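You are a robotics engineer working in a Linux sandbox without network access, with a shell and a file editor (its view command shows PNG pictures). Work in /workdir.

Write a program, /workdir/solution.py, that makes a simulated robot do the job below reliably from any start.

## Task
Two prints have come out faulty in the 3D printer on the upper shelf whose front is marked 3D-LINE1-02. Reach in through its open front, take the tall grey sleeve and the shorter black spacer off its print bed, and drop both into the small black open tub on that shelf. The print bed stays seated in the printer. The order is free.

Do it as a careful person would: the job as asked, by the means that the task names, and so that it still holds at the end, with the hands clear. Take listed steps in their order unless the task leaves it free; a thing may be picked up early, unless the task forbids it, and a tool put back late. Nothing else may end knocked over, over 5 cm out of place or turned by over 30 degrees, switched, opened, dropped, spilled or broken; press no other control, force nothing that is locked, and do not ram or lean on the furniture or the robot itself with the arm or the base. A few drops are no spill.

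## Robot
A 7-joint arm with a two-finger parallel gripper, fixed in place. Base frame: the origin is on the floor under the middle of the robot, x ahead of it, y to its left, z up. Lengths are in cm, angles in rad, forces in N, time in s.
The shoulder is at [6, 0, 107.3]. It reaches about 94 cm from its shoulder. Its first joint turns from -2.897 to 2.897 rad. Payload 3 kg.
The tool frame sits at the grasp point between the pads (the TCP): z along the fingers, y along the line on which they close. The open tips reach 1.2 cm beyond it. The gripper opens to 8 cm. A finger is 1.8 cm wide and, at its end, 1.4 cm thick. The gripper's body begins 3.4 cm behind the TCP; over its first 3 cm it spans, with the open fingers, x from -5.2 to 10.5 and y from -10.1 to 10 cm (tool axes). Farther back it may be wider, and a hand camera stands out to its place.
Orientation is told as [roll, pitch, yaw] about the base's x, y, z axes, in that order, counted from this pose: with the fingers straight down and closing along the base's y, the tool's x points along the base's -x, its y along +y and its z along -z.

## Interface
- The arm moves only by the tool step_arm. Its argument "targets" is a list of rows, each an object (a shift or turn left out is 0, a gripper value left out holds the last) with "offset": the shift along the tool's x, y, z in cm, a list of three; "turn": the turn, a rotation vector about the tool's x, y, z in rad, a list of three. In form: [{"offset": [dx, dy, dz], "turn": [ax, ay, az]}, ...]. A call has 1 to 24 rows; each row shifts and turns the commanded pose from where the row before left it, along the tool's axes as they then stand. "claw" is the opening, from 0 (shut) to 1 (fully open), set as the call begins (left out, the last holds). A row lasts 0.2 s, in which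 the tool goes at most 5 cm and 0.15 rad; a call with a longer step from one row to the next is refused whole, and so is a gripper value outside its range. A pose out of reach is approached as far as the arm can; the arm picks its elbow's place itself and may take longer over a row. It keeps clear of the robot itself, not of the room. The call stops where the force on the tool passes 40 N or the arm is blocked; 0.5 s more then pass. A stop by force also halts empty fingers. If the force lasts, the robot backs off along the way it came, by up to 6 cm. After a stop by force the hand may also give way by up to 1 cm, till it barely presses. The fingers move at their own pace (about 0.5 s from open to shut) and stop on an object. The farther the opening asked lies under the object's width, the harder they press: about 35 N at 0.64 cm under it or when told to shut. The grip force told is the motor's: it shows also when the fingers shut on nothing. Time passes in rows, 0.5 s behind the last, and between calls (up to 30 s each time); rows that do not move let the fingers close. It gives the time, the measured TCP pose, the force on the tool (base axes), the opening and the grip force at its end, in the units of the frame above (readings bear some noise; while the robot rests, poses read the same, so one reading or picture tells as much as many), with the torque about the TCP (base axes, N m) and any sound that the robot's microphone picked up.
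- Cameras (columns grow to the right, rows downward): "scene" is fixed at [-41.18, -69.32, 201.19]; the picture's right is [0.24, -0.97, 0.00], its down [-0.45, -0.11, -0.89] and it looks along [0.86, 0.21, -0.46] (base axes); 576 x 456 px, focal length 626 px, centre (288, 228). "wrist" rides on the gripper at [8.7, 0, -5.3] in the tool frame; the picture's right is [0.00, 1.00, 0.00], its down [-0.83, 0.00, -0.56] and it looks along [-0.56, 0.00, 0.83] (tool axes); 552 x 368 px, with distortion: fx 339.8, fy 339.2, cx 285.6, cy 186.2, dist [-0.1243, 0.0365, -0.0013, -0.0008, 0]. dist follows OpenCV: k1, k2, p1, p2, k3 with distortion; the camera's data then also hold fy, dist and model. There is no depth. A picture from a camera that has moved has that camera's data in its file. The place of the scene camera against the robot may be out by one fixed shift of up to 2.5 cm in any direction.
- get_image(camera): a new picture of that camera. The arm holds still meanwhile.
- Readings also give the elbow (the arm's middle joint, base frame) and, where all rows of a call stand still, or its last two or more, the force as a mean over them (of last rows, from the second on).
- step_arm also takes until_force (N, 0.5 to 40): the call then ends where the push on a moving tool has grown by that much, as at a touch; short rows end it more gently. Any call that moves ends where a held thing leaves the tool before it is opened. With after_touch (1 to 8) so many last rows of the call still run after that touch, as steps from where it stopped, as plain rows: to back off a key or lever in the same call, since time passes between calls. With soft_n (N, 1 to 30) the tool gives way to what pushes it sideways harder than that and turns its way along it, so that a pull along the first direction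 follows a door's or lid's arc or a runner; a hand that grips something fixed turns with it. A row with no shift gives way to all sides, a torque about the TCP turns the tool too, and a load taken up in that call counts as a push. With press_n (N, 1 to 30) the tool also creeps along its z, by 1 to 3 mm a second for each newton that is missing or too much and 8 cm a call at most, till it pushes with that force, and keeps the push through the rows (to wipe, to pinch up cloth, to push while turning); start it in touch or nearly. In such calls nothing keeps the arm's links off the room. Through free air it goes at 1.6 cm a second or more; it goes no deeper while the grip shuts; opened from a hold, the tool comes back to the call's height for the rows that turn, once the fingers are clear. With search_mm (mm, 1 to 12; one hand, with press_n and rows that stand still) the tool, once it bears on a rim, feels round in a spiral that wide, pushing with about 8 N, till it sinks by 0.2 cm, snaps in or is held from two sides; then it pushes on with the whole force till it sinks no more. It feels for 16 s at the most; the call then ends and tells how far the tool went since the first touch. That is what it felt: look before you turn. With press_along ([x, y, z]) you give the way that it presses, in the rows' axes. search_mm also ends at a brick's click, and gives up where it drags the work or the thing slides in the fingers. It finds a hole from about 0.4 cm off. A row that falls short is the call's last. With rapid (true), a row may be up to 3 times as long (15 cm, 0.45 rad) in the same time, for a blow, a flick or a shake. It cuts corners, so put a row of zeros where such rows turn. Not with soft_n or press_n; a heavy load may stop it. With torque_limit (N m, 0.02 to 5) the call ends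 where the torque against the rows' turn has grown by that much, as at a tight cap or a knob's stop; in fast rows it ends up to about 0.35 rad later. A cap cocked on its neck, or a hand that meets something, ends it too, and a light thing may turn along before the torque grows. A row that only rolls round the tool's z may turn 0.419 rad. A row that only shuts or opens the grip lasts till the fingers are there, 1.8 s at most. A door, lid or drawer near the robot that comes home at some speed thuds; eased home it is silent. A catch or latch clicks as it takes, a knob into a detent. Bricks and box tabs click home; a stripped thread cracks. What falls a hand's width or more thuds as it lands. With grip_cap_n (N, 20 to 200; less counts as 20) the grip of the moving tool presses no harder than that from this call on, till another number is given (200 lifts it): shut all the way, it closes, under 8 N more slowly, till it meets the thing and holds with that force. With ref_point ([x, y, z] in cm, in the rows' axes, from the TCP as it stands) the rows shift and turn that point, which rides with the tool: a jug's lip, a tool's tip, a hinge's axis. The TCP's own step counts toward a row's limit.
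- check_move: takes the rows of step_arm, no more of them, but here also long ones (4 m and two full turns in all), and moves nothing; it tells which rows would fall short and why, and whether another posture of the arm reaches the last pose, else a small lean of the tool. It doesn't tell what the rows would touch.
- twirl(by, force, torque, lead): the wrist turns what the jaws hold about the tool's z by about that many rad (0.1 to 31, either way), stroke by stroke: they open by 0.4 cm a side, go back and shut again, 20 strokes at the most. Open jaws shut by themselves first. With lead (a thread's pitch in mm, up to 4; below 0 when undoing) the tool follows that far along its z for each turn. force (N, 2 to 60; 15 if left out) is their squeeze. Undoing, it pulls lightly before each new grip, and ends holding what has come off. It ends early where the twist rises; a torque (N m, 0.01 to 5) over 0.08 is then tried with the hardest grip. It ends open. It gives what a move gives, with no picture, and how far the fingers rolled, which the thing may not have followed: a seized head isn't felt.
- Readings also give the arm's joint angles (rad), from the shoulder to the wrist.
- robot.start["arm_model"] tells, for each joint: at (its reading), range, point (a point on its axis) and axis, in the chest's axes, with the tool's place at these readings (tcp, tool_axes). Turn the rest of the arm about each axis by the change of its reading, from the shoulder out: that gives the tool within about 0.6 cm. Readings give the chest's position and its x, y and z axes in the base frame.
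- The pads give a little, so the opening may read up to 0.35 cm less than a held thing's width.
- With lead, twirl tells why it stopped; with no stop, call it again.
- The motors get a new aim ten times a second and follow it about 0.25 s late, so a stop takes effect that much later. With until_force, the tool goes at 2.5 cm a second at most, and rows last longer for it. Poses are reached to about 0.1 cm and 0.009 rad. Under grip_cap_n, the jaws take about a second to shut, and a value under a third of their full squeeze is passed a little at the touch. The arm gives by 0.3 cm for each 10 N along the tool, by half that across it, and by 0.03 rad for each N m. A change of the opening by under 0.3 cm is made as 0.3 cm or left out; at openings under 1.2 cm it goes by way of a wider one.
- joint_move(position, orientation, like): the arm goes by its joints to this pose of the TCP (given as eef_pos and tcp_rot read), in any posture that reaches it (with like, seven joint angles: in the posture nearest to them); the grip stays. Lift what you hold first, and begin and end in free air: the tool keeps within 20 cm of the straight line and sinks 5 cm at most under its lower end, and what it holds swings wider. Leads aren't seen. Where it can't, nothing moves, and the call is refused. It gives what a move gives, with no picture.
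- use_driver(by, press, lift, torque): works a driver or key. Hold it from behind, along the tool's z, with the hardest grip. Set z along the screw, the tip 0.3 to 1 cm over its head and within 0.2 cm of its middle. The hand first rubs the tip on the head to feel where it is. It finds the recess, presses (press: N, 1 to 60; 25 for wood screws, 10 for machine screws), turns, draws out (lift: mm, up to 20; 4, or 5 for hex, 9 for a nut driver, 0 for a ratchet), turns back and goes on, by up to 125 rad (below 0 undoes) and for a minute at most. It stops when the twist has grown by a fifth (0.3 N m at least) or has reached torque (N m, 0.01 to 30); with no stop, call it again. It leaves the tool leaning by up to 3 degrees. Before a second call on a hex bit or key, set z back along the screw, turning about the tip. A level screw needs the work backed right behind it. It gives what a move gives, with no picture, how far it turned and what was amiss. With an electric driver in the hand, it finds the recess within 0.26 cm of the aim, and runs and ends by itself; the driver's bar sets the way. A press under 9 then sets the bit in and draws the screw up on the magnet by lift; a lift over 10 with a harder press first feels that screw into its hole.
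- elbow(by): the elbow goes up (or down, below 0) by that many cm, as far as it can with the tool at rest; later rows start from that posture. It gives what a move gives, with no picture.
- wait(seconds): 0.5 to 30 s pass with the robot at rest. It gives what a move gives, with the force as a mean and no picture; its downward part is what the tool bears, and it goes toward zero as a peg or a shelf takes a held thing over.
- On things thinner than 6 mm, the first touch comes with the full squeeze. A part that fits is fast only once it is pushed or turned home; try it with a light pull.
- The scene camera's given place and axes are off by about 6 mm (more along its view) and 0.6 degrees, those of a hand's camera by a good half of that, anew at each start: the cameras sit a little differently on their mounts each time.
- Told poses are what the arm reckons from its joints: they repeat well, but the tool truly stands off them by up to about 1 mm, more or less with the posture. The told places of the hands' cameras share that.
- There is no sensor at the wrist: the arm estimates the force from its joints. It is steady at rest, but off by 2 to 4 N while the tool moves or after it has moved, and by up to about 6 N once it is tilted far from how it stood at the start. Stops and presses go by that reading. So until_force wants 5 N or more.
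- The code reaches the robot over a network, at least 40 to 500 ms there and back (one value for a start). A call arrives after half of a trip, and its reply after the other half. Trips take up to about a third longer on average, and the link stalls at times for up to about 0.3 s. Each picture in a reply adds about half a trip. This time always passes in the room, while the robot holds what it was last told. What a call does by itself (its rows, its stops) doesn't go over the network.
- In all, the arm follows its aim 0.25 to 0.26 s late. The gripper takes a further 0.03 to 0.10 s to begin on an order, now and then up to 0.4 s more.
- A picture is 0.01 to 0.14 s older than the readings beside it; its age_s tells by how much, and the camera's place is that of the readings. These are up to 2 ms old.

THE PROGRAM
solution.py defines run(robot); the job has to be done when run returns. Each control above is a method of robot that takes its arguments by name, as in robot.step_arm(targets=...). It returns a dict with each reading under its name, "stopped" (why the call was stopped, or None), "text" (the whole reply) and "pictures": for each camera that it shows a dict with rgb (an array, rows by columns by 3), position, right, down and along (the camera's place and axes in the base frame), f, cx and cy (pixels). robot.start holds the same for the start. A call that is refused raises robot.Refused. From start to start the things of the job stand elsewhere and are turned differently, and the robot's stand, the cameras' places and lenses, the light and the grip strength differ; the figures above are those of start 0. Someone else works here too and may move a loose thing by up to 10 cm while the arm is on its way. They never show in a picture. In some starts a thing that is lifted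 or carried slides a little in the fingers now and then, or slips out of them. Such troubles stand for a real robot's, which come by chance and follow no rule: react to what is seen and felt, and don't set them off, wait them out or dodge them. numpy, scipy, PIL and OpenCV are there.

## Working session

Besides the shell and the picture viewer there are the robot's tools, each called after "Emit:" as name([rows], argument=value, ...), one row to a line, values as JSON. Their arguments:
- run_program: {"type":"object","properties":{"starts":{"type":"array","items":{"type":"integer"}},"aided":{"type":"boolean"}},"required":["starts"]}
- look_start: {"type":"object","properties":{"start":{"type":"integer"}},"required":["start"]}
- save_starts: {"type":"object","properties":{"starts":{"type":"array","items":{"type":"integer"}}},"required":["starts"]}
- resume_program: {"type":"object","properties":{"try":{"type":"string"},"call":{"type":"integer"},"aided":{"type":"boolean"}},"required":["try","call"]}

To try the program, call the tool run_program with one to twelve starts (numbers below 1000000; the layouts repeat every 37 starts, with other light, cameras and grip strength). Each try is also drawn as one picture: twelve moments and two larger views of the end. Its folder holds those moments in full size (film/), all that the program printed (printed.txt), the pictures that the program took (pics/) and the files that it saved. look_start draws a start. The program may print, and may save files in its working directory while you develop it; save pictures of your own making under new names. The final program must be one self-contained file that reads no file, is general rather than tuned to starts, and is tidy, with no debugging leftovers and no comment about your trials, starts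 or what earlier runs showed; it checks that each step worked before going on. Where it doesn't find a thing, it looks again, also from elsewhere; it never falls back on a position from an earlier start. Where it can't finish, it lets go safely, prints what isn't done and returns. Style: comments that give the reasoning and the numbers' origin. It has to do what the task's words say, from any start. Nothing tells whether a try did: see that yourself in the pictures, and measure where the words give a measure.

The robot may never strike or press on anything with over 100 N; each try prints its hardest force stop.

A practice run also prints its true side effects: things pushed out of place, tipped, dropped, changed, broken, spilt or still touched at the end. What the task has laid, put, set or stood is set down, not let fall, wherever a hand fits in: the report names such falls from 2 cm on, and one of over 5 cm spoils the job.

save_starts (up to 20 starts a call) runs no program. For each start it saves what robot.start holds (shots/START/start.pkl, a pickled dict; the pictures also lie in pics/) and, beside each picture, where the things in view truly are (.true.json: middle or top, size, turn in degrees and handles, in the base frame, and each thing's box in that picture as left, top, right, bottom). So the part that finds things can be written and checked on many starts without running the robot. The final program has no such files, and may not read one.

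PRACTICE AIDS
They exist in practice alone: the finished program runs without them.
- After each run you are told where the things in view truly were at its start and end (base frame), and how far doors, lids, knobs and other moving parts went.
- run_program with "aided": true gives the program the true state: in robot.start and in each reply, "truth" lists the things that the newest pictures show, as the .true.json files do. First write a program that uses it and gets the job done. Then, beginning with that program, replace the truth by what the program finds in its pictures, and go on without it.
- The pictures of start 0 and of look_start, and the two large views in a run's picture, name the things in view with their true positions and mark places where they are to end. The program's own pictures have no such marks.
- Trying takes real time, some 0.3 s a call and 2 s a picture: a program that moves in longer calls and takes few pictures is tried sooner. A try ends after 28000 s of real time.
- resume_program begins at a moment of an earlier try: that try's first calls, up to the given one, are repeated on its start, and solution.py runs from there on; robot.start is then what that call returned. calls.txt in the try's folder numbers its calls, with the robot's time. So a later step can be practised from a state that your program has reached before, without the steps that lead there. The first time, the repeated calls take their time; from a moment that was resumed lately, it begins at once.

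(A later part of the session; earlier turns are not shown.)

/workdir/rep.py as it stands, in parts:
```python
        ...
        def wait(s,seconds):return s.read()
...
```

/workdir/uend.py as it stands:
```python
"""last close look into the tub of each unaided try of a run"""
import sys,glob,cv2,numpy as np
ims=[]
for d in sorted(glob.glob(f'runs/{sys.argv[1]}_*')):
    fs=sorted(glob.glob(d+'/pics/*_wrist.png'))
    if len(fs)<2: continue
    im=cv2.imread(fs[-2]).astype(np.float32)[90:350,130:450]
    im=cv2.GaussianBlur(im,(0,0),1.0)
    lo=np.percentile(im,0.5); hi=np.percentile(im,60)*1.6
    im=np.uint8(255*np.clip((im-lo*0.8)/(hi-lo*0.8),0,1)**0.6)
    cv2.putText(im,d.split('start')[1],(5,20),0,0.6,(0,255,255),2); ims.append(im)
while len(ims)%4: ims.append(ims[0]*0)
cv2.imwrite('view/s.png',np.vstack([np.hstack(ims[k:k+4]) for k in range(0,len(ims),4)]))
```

Emit:
run_program(starts=[258,2033,2058,265,266,267,268,269,270,271,272,273])

```text
start 258: the program ran to its end; ended at 160 s after 61 calls; force stops 0; side effects: none; picture: runs/068_start258/film.png
truly, at the start (base frame, cm): printed sleeve middle [57.0, 0.0, 151.7], turned -90.0 degrees; purge tub middle [52.6, -36.7, 142.8], turned -72.0 degrees; printed spacer middle [56.5, 9.0, 150.5], turned -90.0 degrees; upper right printer start key middle [45.0, -18.4, 141.7], slid to -0.0 (shut 0.0, open 0.2); upper right printer bed-down key middle [45.0, -23.2, 141.7], slid to -0.0 (shut 0.0, open 0.2); print bed middle [61.5, 1.4, 148.1], turned -90.0 degrees; upper right printer bed lift middle [65.1, 1.4, 146.6], slid to -0.0 (shut -0.2, open 16.9)
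truly, at the end (base frame, cm): printed sleeve middle [53.8, -34.2, 142.5], turned -111.0 degrees; purge tub middle [52.3, -35.4, 142.8], turned -65.0 degrees; upper right printer start key middle [45.0, -18.4, 141.7], slid to -0.0 (shut 0.0, open 0.2); upper right printer bed-down key middle [45.0, -23.2, 141.7], slid to -0.0 (shut 0.0, open 0.2); print bed middle [61.5, 1.4, 148.1], turned -90.0 degrees; upper right printer middle [61.5, 1.4, 157.2], turned -90.0 degrees; upper right printer bed lift middle [65.1, 1.4, 146.6], slid to -0.0 (shut -0.2, open 16.9)
truly, parts that move: upper right printer start key slides from 0 (shut) to 2 (open) mm: -0 at the start, -0 to -0 on the way, -0 at the end; upper right printer bed-down key slides from 0 (shut) to 2 (open) mm: -0 at the start, -0 to -0 on the way, -0 at the end; upper right printer bed lift slides from -2 (shut) to 169 (open) mm: -0 at the start, -0 to -0 on the way, -0 at the end; upper right printer power switch turns from -11 (shut) to 11 (open) degrees: 11 at the start, 11 to 11 on the way, 11 at the end
Trying again: the black spacer is no longer where it was.

start 2033: the program ran to its end; ended at 182 s after 63 calls; force stops 0; side effects: none; picture: runs/068_start2033/film.png
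truly, at the start (base frame, cm): printed sleeve middle [33.2, -54.4, 151.7], turned -135.0 degrees; purge tub middle [-0.2, -74.0, 142.8], turned -137.0 degrees; printed spacer middle [39.2, -47.7, 150.5], turned -135.0 degrees
truly, at the end (base frame, cm): printed sleeve middle [2.8, -74.5, 142.5], turned -167.0 degrees; purge tub middle [0.6, -73.6, 142.8], turned -135.0 degrees; printed spacer middle [-0.8, -72.5, 141.3], turned 158.0 degrees; upper right printer start key middle [11.7, -59.0, 141.7], slid to -0.0 (shut 0.0, open 0.2); upper right printer bed-down key middle [8.3, -62.4, 141.7], slid to -0.0 (shut 0.0, open 0.2); upper right printer top lid middle [36.6, -55.8, 175.2], turned to -0.0 degrees (shut 0.0, open 100.0); print bed middle [37.4, -56.6, 148.1], turned -135.0 degrees; upper right printer middle [37.4, -56.6, 157.2], turned -135.0 degrees; upper right printer bed lift middle [40.0, -59.2, 146.6], slid to -0.0 (shut -0.2, open 16.9)
truly, parts that move: upper right printer bed lift slides from -2 (shut) to 169 (open) mm: -0 at the start, -0 to -0 on the way, -0 at the end; upper right printer top lid turns from 0 (shut) to 100 (open) degrees: -0 at the start, -0 to -0 on the way, -0 at the end; upper right printer start key slides from 0 (shut) to 2 (open) mm: -0 at the start, -0 to -0 on the way, -0 at the end; upper right printer power switch turns from -11 (shut) to 11 (open) degrees: 11 at the start, 11 to 11 on the way, 11 at the end; upper right printer bed-down key slides from 0 (shut) to 2 (open) mm: -0 at the start, -0 to -0 on the way, -0 at the end
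Trying again: the black spacer is no longer where it was.

start 2058: the program ran to its end; ended at 167 s after 62 calls; force stops 0; side effects: none; picture: runs/068_start2058/film.png
truly, at the start (base frame, cm): printed sleeve middle [77.0, -5.0, 151.7], turned -90.0 degrees; purge tub middle [69.7, -39.0, 142.8], turned -2.0 degrees; printed spacer middle [76.5, 4.0, 150.5], turned -90.0 degrees; print bed middle [81.5, -3.6, 148.1], turned -90.0 degrees; upper right printer bed lift middle [85.1, -3.6, 146.6], slid to -0.0 (shut -0.2, open 16.9)
truly, at the end (base frame, cm): purge tub middle [69.0, -38.9, 142.8], turned -4.0 degrees; upper right printer start key middle [65.0, -23.4, 141.7], slid to -0.0 (shut 0.0, open 0.2); upper right printer bed-down key middle [65.0, -28.2, 141.7], slid to -0.0 (shut 0.0, open 0.2); upper right printer top lid middle [80.3, -3.6, 175.2], turned to -0.0 degrees (shut 0.0, open 100.0); print bed middle [81.5, -3.6, 148.1], turned -90.0 degrees; upper right printer middle [81.5, -3.6, 157.2], turned -90.0 degrees; upper right printer bed lift middle [85.1, -3.6, 146.6], slid to -0.0 (shut -0.2, open 16.9); upper right printer print head middle [81.5, 16.9, 169.2], slid to -20.5 (shut -21.1, open 21.1)
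truly, parts that move: upper right printer bed lift slides from -2 (shut) to 169 (open) mm: -0 at the start, -0 to -0 on the way, -0 at the end; upper right printer top lid turns from 0 (shut) to 100 (open) degrees: -0 at the start, -0 to -0 on the way, -0 at the end; upper right printer print head slides from -211 (shut) to 211 (open) mm: -205 at the start, -205 to -205 on the way, -205 at the end; upper right printer power switch turns from -11 (shut) to 11 (open) degrees: 11 at the start, 11 to 11 on the way, 11 at the end; upper right printer start key slides from 0 (shut) to 2 (open) mm: -0 at the start, -0 to -0 on the way, -0 at the end; upper right printer bed-down key slides from 0 (shut) to 2 (open) mm: -0 at the start, -0 to -0 on the way, -0 at the end
Trying again: the black spacer is no longer where it was.

start 265: the program ran to its end; ended at 145 s after 55 calls; force stops 0; side effects: none; picture: runs/068_start265/film.png
truly, at the start (base frame, cm): printed sleeve middle [62.0, -5.0, 151.7], turned -90.0 degrees; purge tub middle [57.0, -40.1, 142.8], turned 72.0 degrees; printed spacer middle [61.5, 4.0, 150.5], turned -90.0 degrees; upper right printer start key middle [50.0, -23.4, 141.7], slid to -0.0 (shut 0.0, open 0.2); upper right printer bed-down key middle [50.0, -28.2, 141.7], slid to -0.0 (shut 0.0, open 0.2); print bed middle [66.5, -3.6, 148.1], turned -90.0 degrees; upper right printer bed lift middle [70.1, -3.6, 146.6], slid to -0.0 (shut -0.2, open 16.9); upper right printer middle [66.5, -3.6, 157.2], turned -90.0 degrees; printed spacer middle [47.0, 33.0, 140.9], turned -90.0 degrees
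truly, at the end (base frame, cm): printed sleeve middle [56.8, -39.6, 140.6], turned -53.0 degrees; purge tub middle [57.2, -39.1, 142.8], turned 75.0 degrees; upper right printer start key middle [50.0, -23.4, 141.7], slid to -0.0 (shut 0.0, open 0.2); upper right printer bed-down key middle [50.0, -28.2, 141.7], slid to -0.0 (shut 0.0, open 0.2); upper right printer top lid middle [65.3, -3.6, 175.2], turned to -0.0 degrees (shut 0.0, open 100.0); print bed middle [66.5, -3.6, 148.1], turned -90.0 degrees; upper right printer middle [66.5, -3.6, 157.2], turned -90.0 degrees; upper right printer bed lift middle [70.1, -3.6, 146.6], slid to -0.0 (shut -0.2, open 16.9)
truly, parts that move: upper right printer start key slides from 0 (shut) to 2 (open) mm: -0 at the start, -0 to -0 on the way, -0 at the end; upper right printer bed-down key slides from 0 (shut) to 2 (open) mm: -0 at the start, -0 to -0 on the way, -0 at the end; upper right printer bed lift slides from -2 (shut) to 169 (open) mm: -0 at the start, -0 to -0 on the way, -0 at the end; upper right printer top lid turns from 0 (shut) to 100 (open) degrees: -0 at the start, -0 to -0 on the way, -0 at the end; upper right printer power switch turns from -11 (shut) to 11 (open) degrees: 11 at the start, 11 to 11 on the way, 11 at the end

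start 266: the program ran to its end; ended at 142 s after 53 calls; force stops 0; side effects: none; picture: runs/068_start266/film.png
truly, at the start (base frame, cm): printed sleeve middle [33.2, -54.4, 151.7], turned -135.0 degrees; purge tub middle [0.1, -73.6, 142.8], turned 24.0 degrees; printed spacer middle [39.2, -47.7, 150.5], turned -135.0 degrees; printed spacer middle [49.5, -17.0, 140.9], turned -135.0 degrees; upper right printer power switch middle [42.3, -27.9, 142.0], turned to 11.0 degrees (shut -11.0, open 11.0)
truly, at the end (base frame, cm): printed sleeve middle [2.7, -73.4, 142.5], turned 153.0 degrees; purge tub middle [1.5, -73.2, 142.8], turned 28.0 degrees; upper right printer start key middle [11.7, -59.0, 141.7], slid to -0.0 (shut 0.0, open 0.2); upper right printer bed-down key middle [8.3, -62.4, 141.7], slid to -0.0 (shut 0.0, open 0.2); upper right printer top lid middle [36.6, -55.8, 175.2], turned to -0.0 degrees (shut 0.0, open 100.0); print bed middle [37.4, -56.6, 148.1], turned -135.0 degrees; upper right printer middle [37.4, -56.6, 157.2], turned -135.0 degrees; upper right printer bed lift middle [40.0, -59.2, 146.6], slid to -0.0 (shut -0.2, open 16.9)
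truly, parts that move: upper right printer power switch turns from -11 (shut) to 11 (open) degrees: 11 at the start, 11 to 11 on the way, 11 at the end; upper right printer top lid turns from 0 (shut) to 100 (open) degrees: -0 at the start, -0 to -0 on the way, -0 at the end; upper right printer bed lift slides from -2 (shut) to 169 (open) mm: -0 at the start, -0 to -0 on the way, -0 at the end; upper right printer start key slides from 0 (shut) to 2 (open) mm: -0 at the start, -0 to -0 on the way, -0 at the end; upper right dry box latch turns from 0 (shut) to 80 (open) degrees: 0 at the start, 0 to 0 on the way, 0 at the end; upper right printer bed-down key slides from 0 (shut) to 2 (open) mm: -0 at the start, -0 to -0 on the way, -0 at the end

start 267: the program ran to its end; ended at 153 s after 54 calls; force stops 0; side effects: none; picture: runs/068_start267/film.png
truly, at the start (base frame, cm): printed sleeve middle [47.0, -10.0, 151.7], turned -90.0 degrees; purge tub middle [38.8, -47.1, 142.8], turned -46.0 degrees; printed spacer middle [46.5, -1.0, 150.5], turned -90.0 degrees; lower right printer top lid middle [53.0, 2.1, 91.0], turned to -0.0 degrees (shut 0.0, open 100.0); lower right printer middle [54.2, 2.1, 73.0], turned -90.0 degrees; upper right printer power switch middle [34.7, 15.2, 142.0], turned to 11.0 degrees (shut -11.0, open 11.0)
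truly, at the end (base frame, cm): printed sleeve middle [36.9, -46.8, 142.5], turned -147.0 degrees; purge tub middle [38.4, -46.4, 142.8], turned -50.0 degrees; upper right printer start key middle [35.0, -28.4, 141.7], slid to -0.0 (shut 0.0, open 0.2); upper right printer bed-down key middle [35.0, -33.2, 141.7], slid to -0.0 (shut 0.0, open 0.2); upper right printer top lid middle [50.3, -8.6, 175.2], turned to -0.0 degrees (shut 0.0, open 100.0); print bed middle [51.5, -8.6, 148.1], turned -90.0 degrees; upper right printer middle [51.5, -8.6, 157.2], turned -90.0 degrees; upper right printer bed lift middle [55.1, -8.6, 146.6], slid to -0.0 (shut -0.2, open 16.9)
truly, parts that move: lower right printer top lid turns from 0 (shut) to 100 (open) degrees: -0 at the start, -0 to -0 on the way, -0 at the end; upper right printer power switch turns from -11 (shut) to 11 (open) degrees: 11 at the start, 11 to 11 on the way, 11 at the end; upper right dry box latch turns from 0 (shut) to 80 (open) degrees: 0 at the start, 0 to 0 on the way, 0 at the end; upper right printer start key slides from 0 (shut) to 2 (open) mm: -0 at the start, -0 to -0 on the way, -0 at the end; upper right printer bed-down key slides from 0 (shut) to 2 (open) mm: -0 at the start, -0 to -0 on the way, -0 at the end; upper right printer top lid turns from 0 (shut) to 100 (open) degrees: -0 at the start, -0 to -0 on the way, -0 at the end; upper right printer bed lift slides from -2 (shut) to 169 (open) mm: -0 at the start, -0 to -0 on the way, -0 at the end

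start 268: the program ran to its end; ended at 166 s after 61 calls; force stops 0; side effects: none; picture: runs/068_start268/film.png
truly, at the start (base frame, cm): printed sleeve middle [47.4, -54.4, 151.7], turned -135.0 degrees; purge tub middle [16.7, -73.5, 142.8], turned -138.0 degrees; printed spacer middle [53.4, -47.7, 150.5], turned -135.0 degrees; printed spacer middle [63.6, -17.0, 140.9], turned -135.0 degrees; upper right printer power switch middle [56.5, -27.9, 142.0], turned to 11.0 degrees (shut -11.0, open 11.0); upper right dry box latch middle [80.2, -6.5, 165.0], turned to 0.0 degrees (shut 0.0, open 80.0)
truly, at the end (base frame, cm): printed sleeve middle [20.0, -74.0, 142.5], turned -170.0 degrees; purge tub middle [17.8, -73.2, 142.8], turned -134.0 degrees; upper right printer start key middle [25.9, -59.0, 141.7], slid to -0.0 (shut 0.0, open 0.2); upper right printer bed-down key middle [22.5, -62.4, 141.7], slid to -0.0 (shut 0.0, open 0.2); upper right printer top lid middle [50.7, -55.8, 175.2], turned to -0.0 degrees (shut 0.0, open 100.0); print bed middle [51.5, -56.6, 148.1], turned -135.0 degrees; upper right printer middle [51.5, -56.6, 157.2], turned -135.0 degrees; upper right printer bed lift middle [54.1, -59.2, 146.6], slid to -0.0 (shut -0.2, open 16.9)
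truly, parts that move: upper right printer power switch turns from -11 (shut) to 11 (open) degrees: 11 at the start, 11 to 11 on the way, 11 at the end; upper right dry box latch turns from 0 (shut) to 80 (open) degrees: 0 at the start, 0 to 0 on the way, 0 at the end; upper right printer top lid turns from 0 (shut) to 100 (open) degrees: -0 at the start, -0 to -0 on the way, -0 at the end; upper right printer bed lift slides from -2 (shut) to 169 (open) mm: -0 at the start, -0 to -0 on the way, -0 at the end; upper right printer start key slides from 0 (shut) to 2 (open) mm: -0 at the start, -0 to -0 on the way, -0 at the end; upper right printer bed-down key slides from 0 (shut) to 2 (open) mm: -0 at the start, -0 to -0 on the way, -0 at the end
Trying again: the black spacer is no longer where it was.

start 269: the program ran to its end; ended at 160 s after 63 calls; force stops 0; side effects: none; picture: runs/068_start269/film.png
truly, at the start (base frame, cm): printed sleeve middle [40.3, 40.3, 151.7], turned -45.0 degrees; purge tub middle [60.4, 8.6, 142.8], turned 39.0 degrees; printed spacer middle [33.6, 46.3, 150.5], turned -45.0 degrees; upper right printer bed-down key middle [48.2, 15.4, 141.7], slid to -0.0 (shut 0.0, open 0.2); upper right printer start key middle [44.8, 18.8, 141.7], slid to -0.0 (shut 0.0, open 0.2)
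truly, at the end (base frame, cm): purge tub middle [59.8, 8.7, 142.8], turned 37.0 degrees; upper right printer start key middle [44.8, 18.8, 141.7], slid to -0.0 (shut 0.0, open 0.2); upper right printer bed-down key middle [48.2, 15.4, 141.7], slid to -0.0 (shut 0.0, open 0.2); upper right printer top lid middle [41.6, 43.6, 175.2], turned to -0.0 degrees (shut 0.0, open 100.0); print bed middle [42.5, 44.5, 148.1], turned -45.0 degrees; upper right printer middle [42.5, 44.5, 157.2], turned -45.0 degrees; upper right printer bed lift middle [45.1, 47.0, 146.6], slid to 0.0 (shut -0.2, open 16.9)
truly, parts that move: upper right printer bed-down key slides from 0 (shut) to 2 (open) mm: -0 at the start, -0 to -0 on the way, -0 at the end; upper right printer start key slides from 0 (shut) to 2 (open) mm: -0 at the start, -0 to -0 on the way, -0 at the end; upper right printer top lid turns from 0 (shut) to 100 (open) degrees: -0 at the start, -0 to -0 on the way, -0 at the end; upper right printer bed lift slides from -2 (shut) to 169 (open) mm: -0 at the start, -0 to -0 on the way, 0 at the end; upper right printer power switch turns from -11 (shut) to 11 (open) degrees: 11 at the start, 11 to 11 on the way, 11 at the end
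Trying again: the black spacer is no longer where it was.

start 270: the program ran to its end; ended at 136 s after 52 calls; force stops 0; side effects: none; picture: runs/068_start270/film.png
truly, at the start (base frame, cm): printed sleeve middle [54.4, 33.2, 151.7], turned -45.0 degrees; purge tub middle [74.8, -0.1, 142.8], turned -27.0 degrees; printed spacer middle [47.7, 39.2, 150.5], turned -45.0 degrees; upper right printer start key middle [59.0, 11.7, 141.7], slid to -0.0 (shut 0.0, open 0.2); upper right printer bed-down key middle [62.4, 8.3, 141.7], slid to -0.0 (shut 0.0, open 0.2)
truly, at the end (base frame, cm): printed sleeve middle [73.9, 2.3, 142.5], turned -101.0 degrees; purge tub middle [73.7, 0.6, 142.8], turned -20.0 degrees; upper right printer start key middle [59.0, 11.7, 141.7], slid to -0.0 (shut 0.0, open 0.2); upper right printer bed-down key middle [62.4, 8.3, 141.7], slid to -0.0 (shut 0.0, open 0.2); upper right printer top lid middle [55.8, 36.6, 175.2], turned to -0.0 degrees (shut 0.0, open 100.0); print bed middle [56.6, 37.4, 148.1], turned -45.0 degrees; upper right printer middle [56.6, 37.4, 157.2], turned -45.0 degrees; upper right printer bed lift middle [59.2, 40.0, 146.6], slid to 0.0 (shut -0.2, open 16.9)
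truly, parts that move: upper right printer start key slides from 0 (shut) to 2 (open) mm: -0 at the start, -0 to -0 on the way, -0 at the end; upper right printer bed-down key slides from 0 (shut) to 2 (open) mm: -0 at the start, -0 to -0 on the way, -0 at the end; upper right printer bed lift slides from -2 (shut) to 169 (open) mm: -0 at the start, -0 to -0 on the way, 0 at the end; upper right printer top lid turns from 0 (shut) to 100 (open) degrees: -0 at the start, -0 to -0 on the way, -0 at the end; upper right printer power switch turns from -11 (shut) to 11 (open) degrees: 11 at the start, 11 to 11 on the way, 11 at the end

start 271: the program ran to its end; ended at 162 s after 62 calls; force stops 0; side effects: none; picture: runs/068_start271/film.png
truly, at the start (base frame, cm): printed sleeve middle [67.0, 10.0, 151.7], turned -90.0 degrees; purge tub middle [60.9, -24.5, 142.8], turned -50.0 degrees; printed spacer middle [66.5, 19.0, 150.5], turned -90.0 degrees; upper right printer start key middle [55.0, -8.4, 141.7], slid to -0.0 (shut 0.0, open 0.2); upper right printer bed-down key middle [55.0, -13.2, 141.7], slid to -0.0 (shut 0.0, open 0.2); snap hook middle [43.6, -37.0, 130.9], turned -90.0 degrees; print bed middle [71.5, 11.4, 148.1], turned -90.0 degrees
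truly, at the end (base frame, cm): printed sleeve middle [60.9, -21.7, 142.5], turned -125.0 degrees; purge tub middle [60.4, -23.6, 142.8], turned -46.0 degrees; upper right printer start key middle [55.0, -8.4, 141.7], slid to -0.0 (shut 0.0, open 0.2); upper right printer bed-down key middle [55.0, -13.2, 141.7], slid to -0.0 (shut 0.0, open 0.2); upper right printer top lid middle [70.3, 11.4, 175.2], turned to -0.0 degrees (shut 0.0, open 100.0); print bed middle [71.5, 11.4, 148.1], turned -90.0 degrees; upper right printer middle [71.5, 11.4, 157.2], turned -90.0 degrees; upper right printer bed lift middle [75.1, 11.4, 146.6], slid to -0.0 (shut -0.2, open 16.9)
truly, parts that move: upper right printer start key slides from 0 (shut) to 2 (open) mm: -0 at the start, -0 to -0 on the way, -0 at the end; upper right printer bed-down key slides from 0 (shut) to 2 (open) mm: -0 at the start, -0 to -0 on the way, -0 at the end; upper right printer top lid turns from 0 (shut) to 100 (open) degrees: -0 at the start, -0 to -0 on the way, -0 at the end; upper right printer bed lift slides from -2 (shut) to 169 (open) mm: -0 at the start, -0 to -0 on the way, -0 at the end; upper right printer power switch turns from -11 (shut) to 11 (open) degrees: 11 at the start, 11 to 11 on the way, 11 at the end
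Trying again: the black spacer is no longer where it was.

start 272: the program ran to its end; ended at 136 s after 52 calls; force stops 0; side effects: none; picture: runs/068_start272/film.png
truly, at the start (base frame, cm): printed sleeve middle [54.4, 54.4, 151.7], turned -45.0 degrees; purge tub middle [75.1, 26.7, 142.8], turned 149.0 degrees; printed spacer middle [47.7, 60.5, 150.5], turned -45.0 degrees; upper right printer bed-down key middle [62.4, 29.6, 141.7], slid to -0.0 (shut 0.0, open 0.2); upper right printer start key middle [59.0, 32.9, 141.7], slid to -0.0 (shut 0.0, open 0.2)
truly, at the end (base frame, cm): printed sleeve middle [75.9, 28.0, 142.5], turned -94.0 degrees; purge tub middle [75.1, 26.7, 142.8], turned 149.0 degrees; upper right printer start key middle [59.0, 32.9, 141.7], slid to -0.0 (shut 0.0, open 0.2); upper right printer bed-down key middle [62.4, 29.6, 141.7], slid to -0.0 (shut 0.0, open 0.2); upper right printer top lid middle [55.8, 57.8, 175.2], turned to -0.0 degrees (shut 0.0, open 100.0); print bed middle [56.6, 58.6, 148.1], turned -45.0 degrees; upper right printer middle [56.6, 58.6, 157.2], turned -45.0 degrees; upper right printer bed lift middle [59.2, 61.2, 146.6], slid to -0.0 (shut -0.2, open 16.9)
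truly, parts that move: upper right printer bed-down key slides from 0 (shut) to 2 (open) mm: -0 at the start, -0 to -0 on the way, -0 at the end; upper right printer start key slides from 0 (shut) to 2 (open) mm: -0 at the start, -0 to -0 on the way, -0 at the end; upper right printer bed lift slides from -2 (shut) to 169 (open) mm: -0 at the start, -0 to -0 on the way, -0 at the end; upper right printer power switch turns from -11 (shut) to 11 (open) degrees: 11 at the start, 11 to 11 on the way, 11 at the end; upper right printer top lid turns from 0 (shut) to 100 (open) degrees: -0 at the start, -0 to -0 on the way, -0 at the end

start 273: the program ran to its end; ended at 143 s after 55 calls; force stops 0; side effects: none; picture: runs/068_start273/film.png
truly, at the start (base frame, cm): printed sleeve middle [72.0, -5.0, 151.7], turned -90.0 degrees; purge tub middle [67.4, -41.4, 142.8], turned 31.0 degrees; printed spacer middle [71.5, 4.0, 150.5], turned -90.0 degrees; upper right printer start key middle [60.0, -23.4, 141.7], slid to -0.0 (shut 0.0, open 0.2); upper right printer power switch middle [59.7, 20.2, 142.0], turned to 11.0 degrees (shut -11.0, open 11.0); print bed middle [76.5, -3.6, 148.1], turned -90.0 degrees; upper right printer bed lift middle [80.1, -3.6, 146.6], slid to -0.0 (shut -0.2, open 16.9); upper right printer middle [76.5, -3.6, 157.2], turned -90.0 degrees; printed spacer middle [57.0, 33.0, 140.9], turned -90.0 degrees
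truly, at the end (base frame, cm): printed sleeve middle [65.6, -39.7, 142.7], turned -140.0 degrees; purge tub middle [66.5, -40.5, 142.8], turned 31.0 degrees; printed spacer middle [69.3, -42.2, 143.3], turned -138.0 degrees; upper right printer start key middle [60.0, -23.4, 141.7], slid to -0.0 (shut 0.0, open 0.2); upper right printer bed-down key middle [60.0, -28.2, 141.7], slid to -0.0 (shut 0.0, open 0.2); upper right printer top lid middle [75.3, -3.6, 175.2], turned to -0.0 degrees (shut 0.0, open 100.0); print bed middle [76.5, -3.6, 148.1], turned -90.0 degrees; upper right printer middle [76.5, -3.6, 157.2], turned -90.0 degrees; upper right printer bed lift middle [80.1, -3.6, 146.6], slid to -0.0 (shut -0.2, open 16.9); upper right printer power switch middle [59.7, 20.2, 142.0], turned to 11.0 degrees (shut -11.0, open 11.0); upper right printer print head middle [76.5, 16.9, 169.2], slid to -20.5 (shut -21.1, open 21.1)
truly, parts that move: upper right printer start key slides from 0 (shut) to 2 (open) mm: -0 at the start, -0 to -0 on the way, -0 at the end; upper right printer power switch turns from -11 (shut) to 11 (open) degrees: 11 at the start, 11 to 11 on the way, 11 at the end; upper right printer bed lift slides from -2 (shut) to 169 (open) mm: -0 at the start, -0 to -0 on the way, -0 at the end; upper right printer top lid turns from 0 (shut) to 100 (open) degrees: -0 at the start, -0 to -0 on the way, -0 at the end; upper right printer print head slides from -211 (shut) to 211 (open) mm: -205 at the start, -205 to -205 on the way, -205 at the end; upper right printer bed-down key slides from 0 (shut) to 2 (open) mm: -0 at the start, -0 to -0 on the way, -0 at the end
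```

```bash
cd /workdir && python uend.py 068; for d in runs/068_*; do echo -n "$d $(grep get_image $d/calls.txt | tail -2 | head -1 | cut -d' ' -f1); "; done
```

```text
runs/068_start2033 60; runs/068_start2058 59; runs/068_start258 58; runs/068_start265 52; runs/068_start266 50; runs/068_start267 51; runs/068_start268 58; runs/068_start269 60; runs/068_start270 49; runs/068_start271 59; runs/068_start272 49; runs/068_start273 52; 
```

View /workdir/view/s.png

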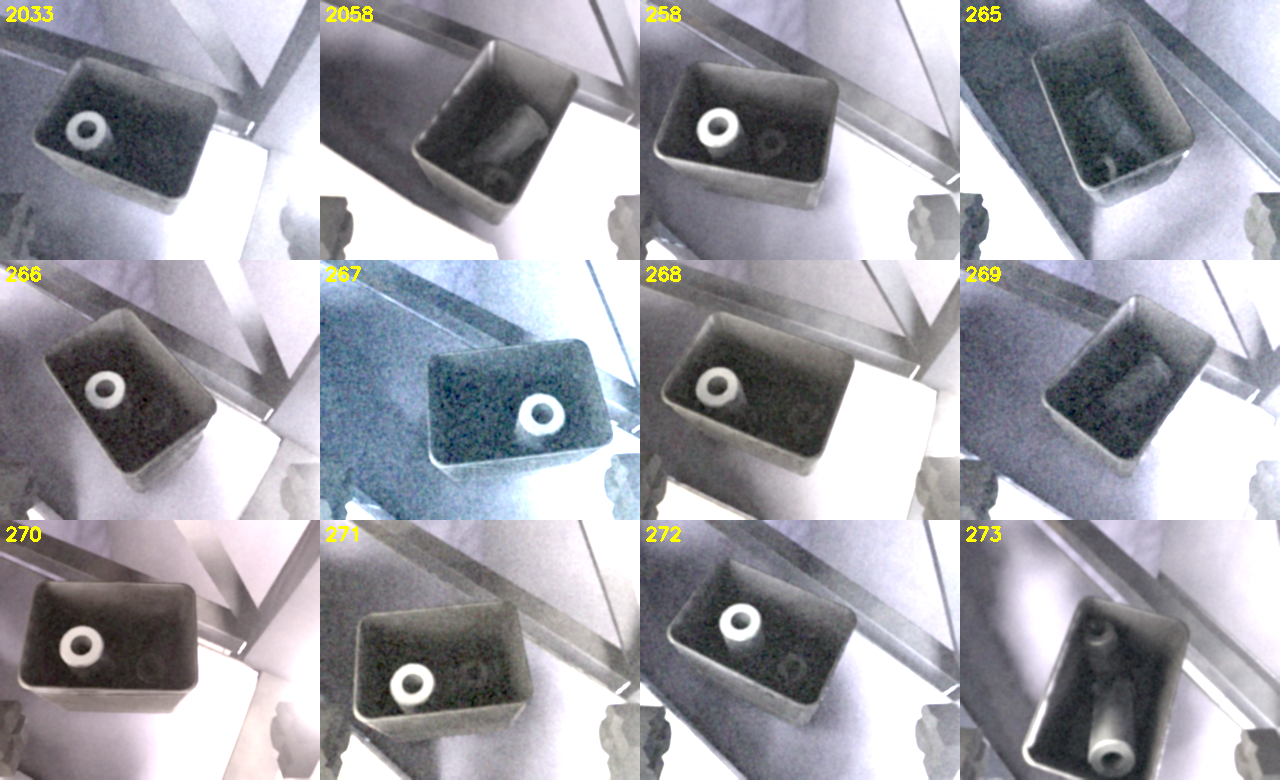

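```bash
cd /workdir && cmp solution.py solution_v4.py && echo same && wc -l solution.py && ls runs | tail -15 && tail -3 runs/068_start267/calls.txt runs/068_start269/calls.txt runs/068_start266/calls.txt 2>/dev/null; for s in 266 267 269; do tail -n 3 runs/068_start$s/calls.txt | cut -c1-200; done
```

```text
same
1563 solution.py
065_start260
066_start263
067_start264
068_start2033
068_start2058
068_start258
068_start265
068_start266
068_start267
068_start268
068_start269
068_start270
068_start271
068_start272
068_start273
51 136.0 s step_arm
52 136.2 s get_image
53 142.3 s step_arm
52 146.4 s step_arm
53 146.5 s get_image
54 152.5 s step_arm
61 153.2 s step_arm
62 153.3 s get_image
63 159.7 s step_arm
```

```bash
cd /workdir && for s in 266 267 269; do echo == $s; tail -n 8 runs/068_start$s/calls.txt | cut -c1-200; done; cat > solution.py <<'EOF'
def run(robot):
    robot.wait(seconds=0.5)
EOF
```

```text
== 266
46 125.3 s step_arm
47 127.1 s step_arm
48 131.1 s step_arm
49 132.9 s step_arm
50 133.1 s get_image
51 136.0 s step_arm
52 136.2 s get_image
53 142.3 s step_arm
== 267
47 135.4 s step_arm
48 137.0 s step_arm
49 141.1 s step_arm
50 142.9 s step_arm
51 142.9 s get_image
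52 146.4 s step_arm
53 146.5 s get_image
54 152.5 s step_arm
== 269
56 141.3 s step_arm
57 142.9 s step_arm
58 147.1 s step_arm
59 148.7 s step_arm
60 148.9 s get_image
61 153.2 s step_arm
62 153.3 s get_image
63 159.7 s step_arm
```

Emit:
resume_program(try="runs/068_start267", call=51)

```text
start 267: the program ran to its end; ended at 144 s after 1 calls; force stops 0; side effects: none; picture: runs/069_start267/film.png
truly, at the start (base frame, cm): printed sleeve middle [47.0, -10.0, 151.7], turned -90.0 degrees; purge tub middle [38.8, -47.1, 142.8], turned -46.0 degrees; printed spacer middle [46.5, -1.0, 150.5], turned -90.0 degrees; lower right printer top lid middle [53.0, 2.1, 91.0], turned to -0.0 degrees (shut 0.0, open 100.0); lower right printer middle [54.2, 2.1, 73.0], turned -90.0 degrees; upper right printer power switch middle [34.7, 15.2, 142.0], turned to 11.0 degrees (shut -11.0, open 11.0)
truly, at the end (base frame, cm): printed sleeve middle [36.9, -46.8, 142.5], turned -147.0 degrees; purge tub middle [38.4, -46.4, 142.8], turned -50.0 degrees; printed spacer middle [40.3, -45.5, 141.3], turned -146.0 degrees; upper right printer bed-down key middle [35.0, -33.2, 141.7], slid to -0.0 (shut 0.0, open 0.2); upper right printer start key middle [35.0, -28.4, 141.7], slid to -0.0 (shut 0.0, open 0.2); print bed middle [51.5, -8.6, 148.1], turned -90.0 degrees; upper right printer middle [51.5, -8.6, 157.2], turned -90.0 degrees; upper right printer bed lift middle [55.1, -8.6, 146.6], slid to -0.0 (shut -0.2, open 16.9); upper right printer top lid middle [50.3, -8.6, 175.2], turned to -0.0 degrees (shut 0.0, open 100.0)
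truly, parts that move: lower right printer top lid turns from 0 (shut) to 100 (open) degrees: -0 at the start, -0 to -0 on the way, -0 at the end; upper right printer power switch turns from -11 (shut) to 11 (open) degrees: 11 at the start, 11 to 11 on the way, 11 at the end; upper right dry box latch turns from 0 (shut) to 80 (open) degrees: 0 at the start, 0 to 0 on the way, 0 at the end; upper right printer start key slides from 0 (shut) to 2 (open) mm: -0 at the start, -0 to -0 on the way, -0 at the end; upper right printer bed-down key slides from 0 (shut) to 2 (open) mm: -0 at the start, -0 to -0 on the way, -0 at the end; upper right printer top lid turns from 0 (shut) to 100 (open) degrees: -0 at the start, -0 to -0 on the way, -0 at the end; upper right printer bed lift slides from -2 (shut) to 169 (open) mm: -0 at the start, -0 to -0 on the way, -0 at the end
```

Emit:
resume_program(try="runs/068_start269", call=60)

```text
start 269: the program ran to its end; ended at 150 s after 1 calls; force stops 0; side effects: none; picture: runs/070_start269/film.png
truly, at the start (base frame, cm): printed sleeve middle [40.3, 40.3, 151.7], turned -45.0 degrees; purge tub middle [60.4, 8.6, 142.8], turned 39.0 degrees; printed spacer middle [33.6, 46.3, 150.5], turned -45.0 degrees; upper right printer bed-down key middle [48.2, 15.4, 141.7], slid to -0.0 (shut 0.0, open 0.2); upper right printer start key middle [44.8, 18.8, 141.7], slid to -0.0 (shut 0.0, open 0.2)
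truly, at the end (base frame, cm): printed sleeve middle [60.6, 8.6, 140.6], turned 84.0 degrees; purge tub middle [59.8, 8.7, 142.8], turned 37.0 degrees; printed spacer middle [57.4, 10.5, 143.0], turned -117.0 degrees; upper right printer bed-down key middle [48.2, 15.4, 141.7], slid to -0.0 (shut 0.0, open 0.2); upper right printer start key middle [44.8, 18.8, 141.7], slid to -0.0 (shut 0.0, open 0.2); snap hook middle [57.0, -9.5, 130.9], turned -45.0 degrees; print bed middle [42.5, 44.5, 148.1], turned -45.0 degrees; upper right printer middle [42.5, 44.5, 157.2], turned -45.0 degrees; upper right printer bed lift middle [45.1, 47.0, 146.6], slid to 0.0 (shut -0.2, open 16.9); upper right printer top lid middle [41.6, 43.6, 175.2], turned to -0.0 degrees (shut 0.0, open 100.0)
truly, parts that move: upper right printer bed-down key slides from 0 (shut) to 2 (open) mm: -0 at the start, -0 to -0 on the way, -0 at the end; upper right printer start key slides from 0 (shut) to 2 (open) mm: -0 at the start, -0 to -0 on the way, -0 at the end; upper right printer top lid turns from 0 (shut) to 100 (open) degrees: -0 at the start, -0 to -0 on the way, -0 at the end; upper right printer bed lift slides from -2 (shut) to 169 (open) mm: -0 at the start, -0 to -0 on the way, 0 at the end
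```

Emit:
resume_program(try="runs/068_start266", call=50)

```text
start 266: the program ran to its end; ended at 135 s after 1 calls; force stops 0; side effects: none; picture: runs/071_start266/film.png
truly, at the start (base frame, cm): printed sleeve middle [33.2, -54.4, 151.7], turned -135.0 degrees; purge tub middle [0.1, -73.6, 142.8], turned 24.0 degrees; printed spacer middle [39.2, -47.7, 150.5], turned -135.0 degrees; printed spacer middle [49.5, -17.0, 140.9], turned -135.0 degrees; upper right printer power switch middle [42.3, -27.9, 142.0], turned to 11.0 degrees (shut -11.0, open 11.0)
truly, at the end (base frame, cm): printed sleeve middle [2.7, -73.4, 142.5], turned 153.0 degrees; purge tub middle [1.5, -73.2, 142.8], turned 28.0 degrees; printed spacer middle [-0.1, -72.2, 141.3], turned 173.0 degrees; upper right printer bed-down key middle [8.3, -62.4, 141.7], slid to -0.0 (shut 0.0, open 0.2); upper right printer start key middle [11.7, -59.0, 141.7], slid to -0.0 (shut 0.0, open 0.2); print bed middle [37.4, -56.6, 148.1], turned -135.0 degrees; upper right printer middle [37.4, -56.6, 157.2], turned -135.0 degrees; upper right printer bed lift middle [40.0, -59.2, 146.6], slid to -0.0 (shut -0.2, open 16.9); upper right printer top lid middle [36.6, -55.8, 175.2], turned to -0.0 degrees (shut 0.0, open 100.0)
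truly, parts that move: upper right printer power switch turns from -11 (shut) to 11 (open) degrees: 11 at the start, 11 to 11 on the way, 11 at the end; upper right printer top lid turns from 0 (shut) to 100 (open) degrees: -0 at the start, -0 to -0 on the way, -0 at the end; upper right printer bed lift slides from -2 (shut) to 169 (open) mm: -0 at the start, -0 to -0 on the way, -0 at the end; upper right printer start key slides from 0 (shut) to 2 (open) mm: -0 at the start, -0 to -0 on the way, -0 at the end; upper right dry box latch turns from 0 (shut) to 80 (open) degrees: 0 at the start, 0 to 0 on the way, 0 at the end; upper right printer bed-down key slides from 0 (shut) to 2 (open) mm: -0 at the start, -0 to -0 on the way, -0 at the end
```

```bash
cd /workdir && cp solution_v4.py solution.py && cmp solution.py solution_v4.py && echo restored
```

```text
restored
```

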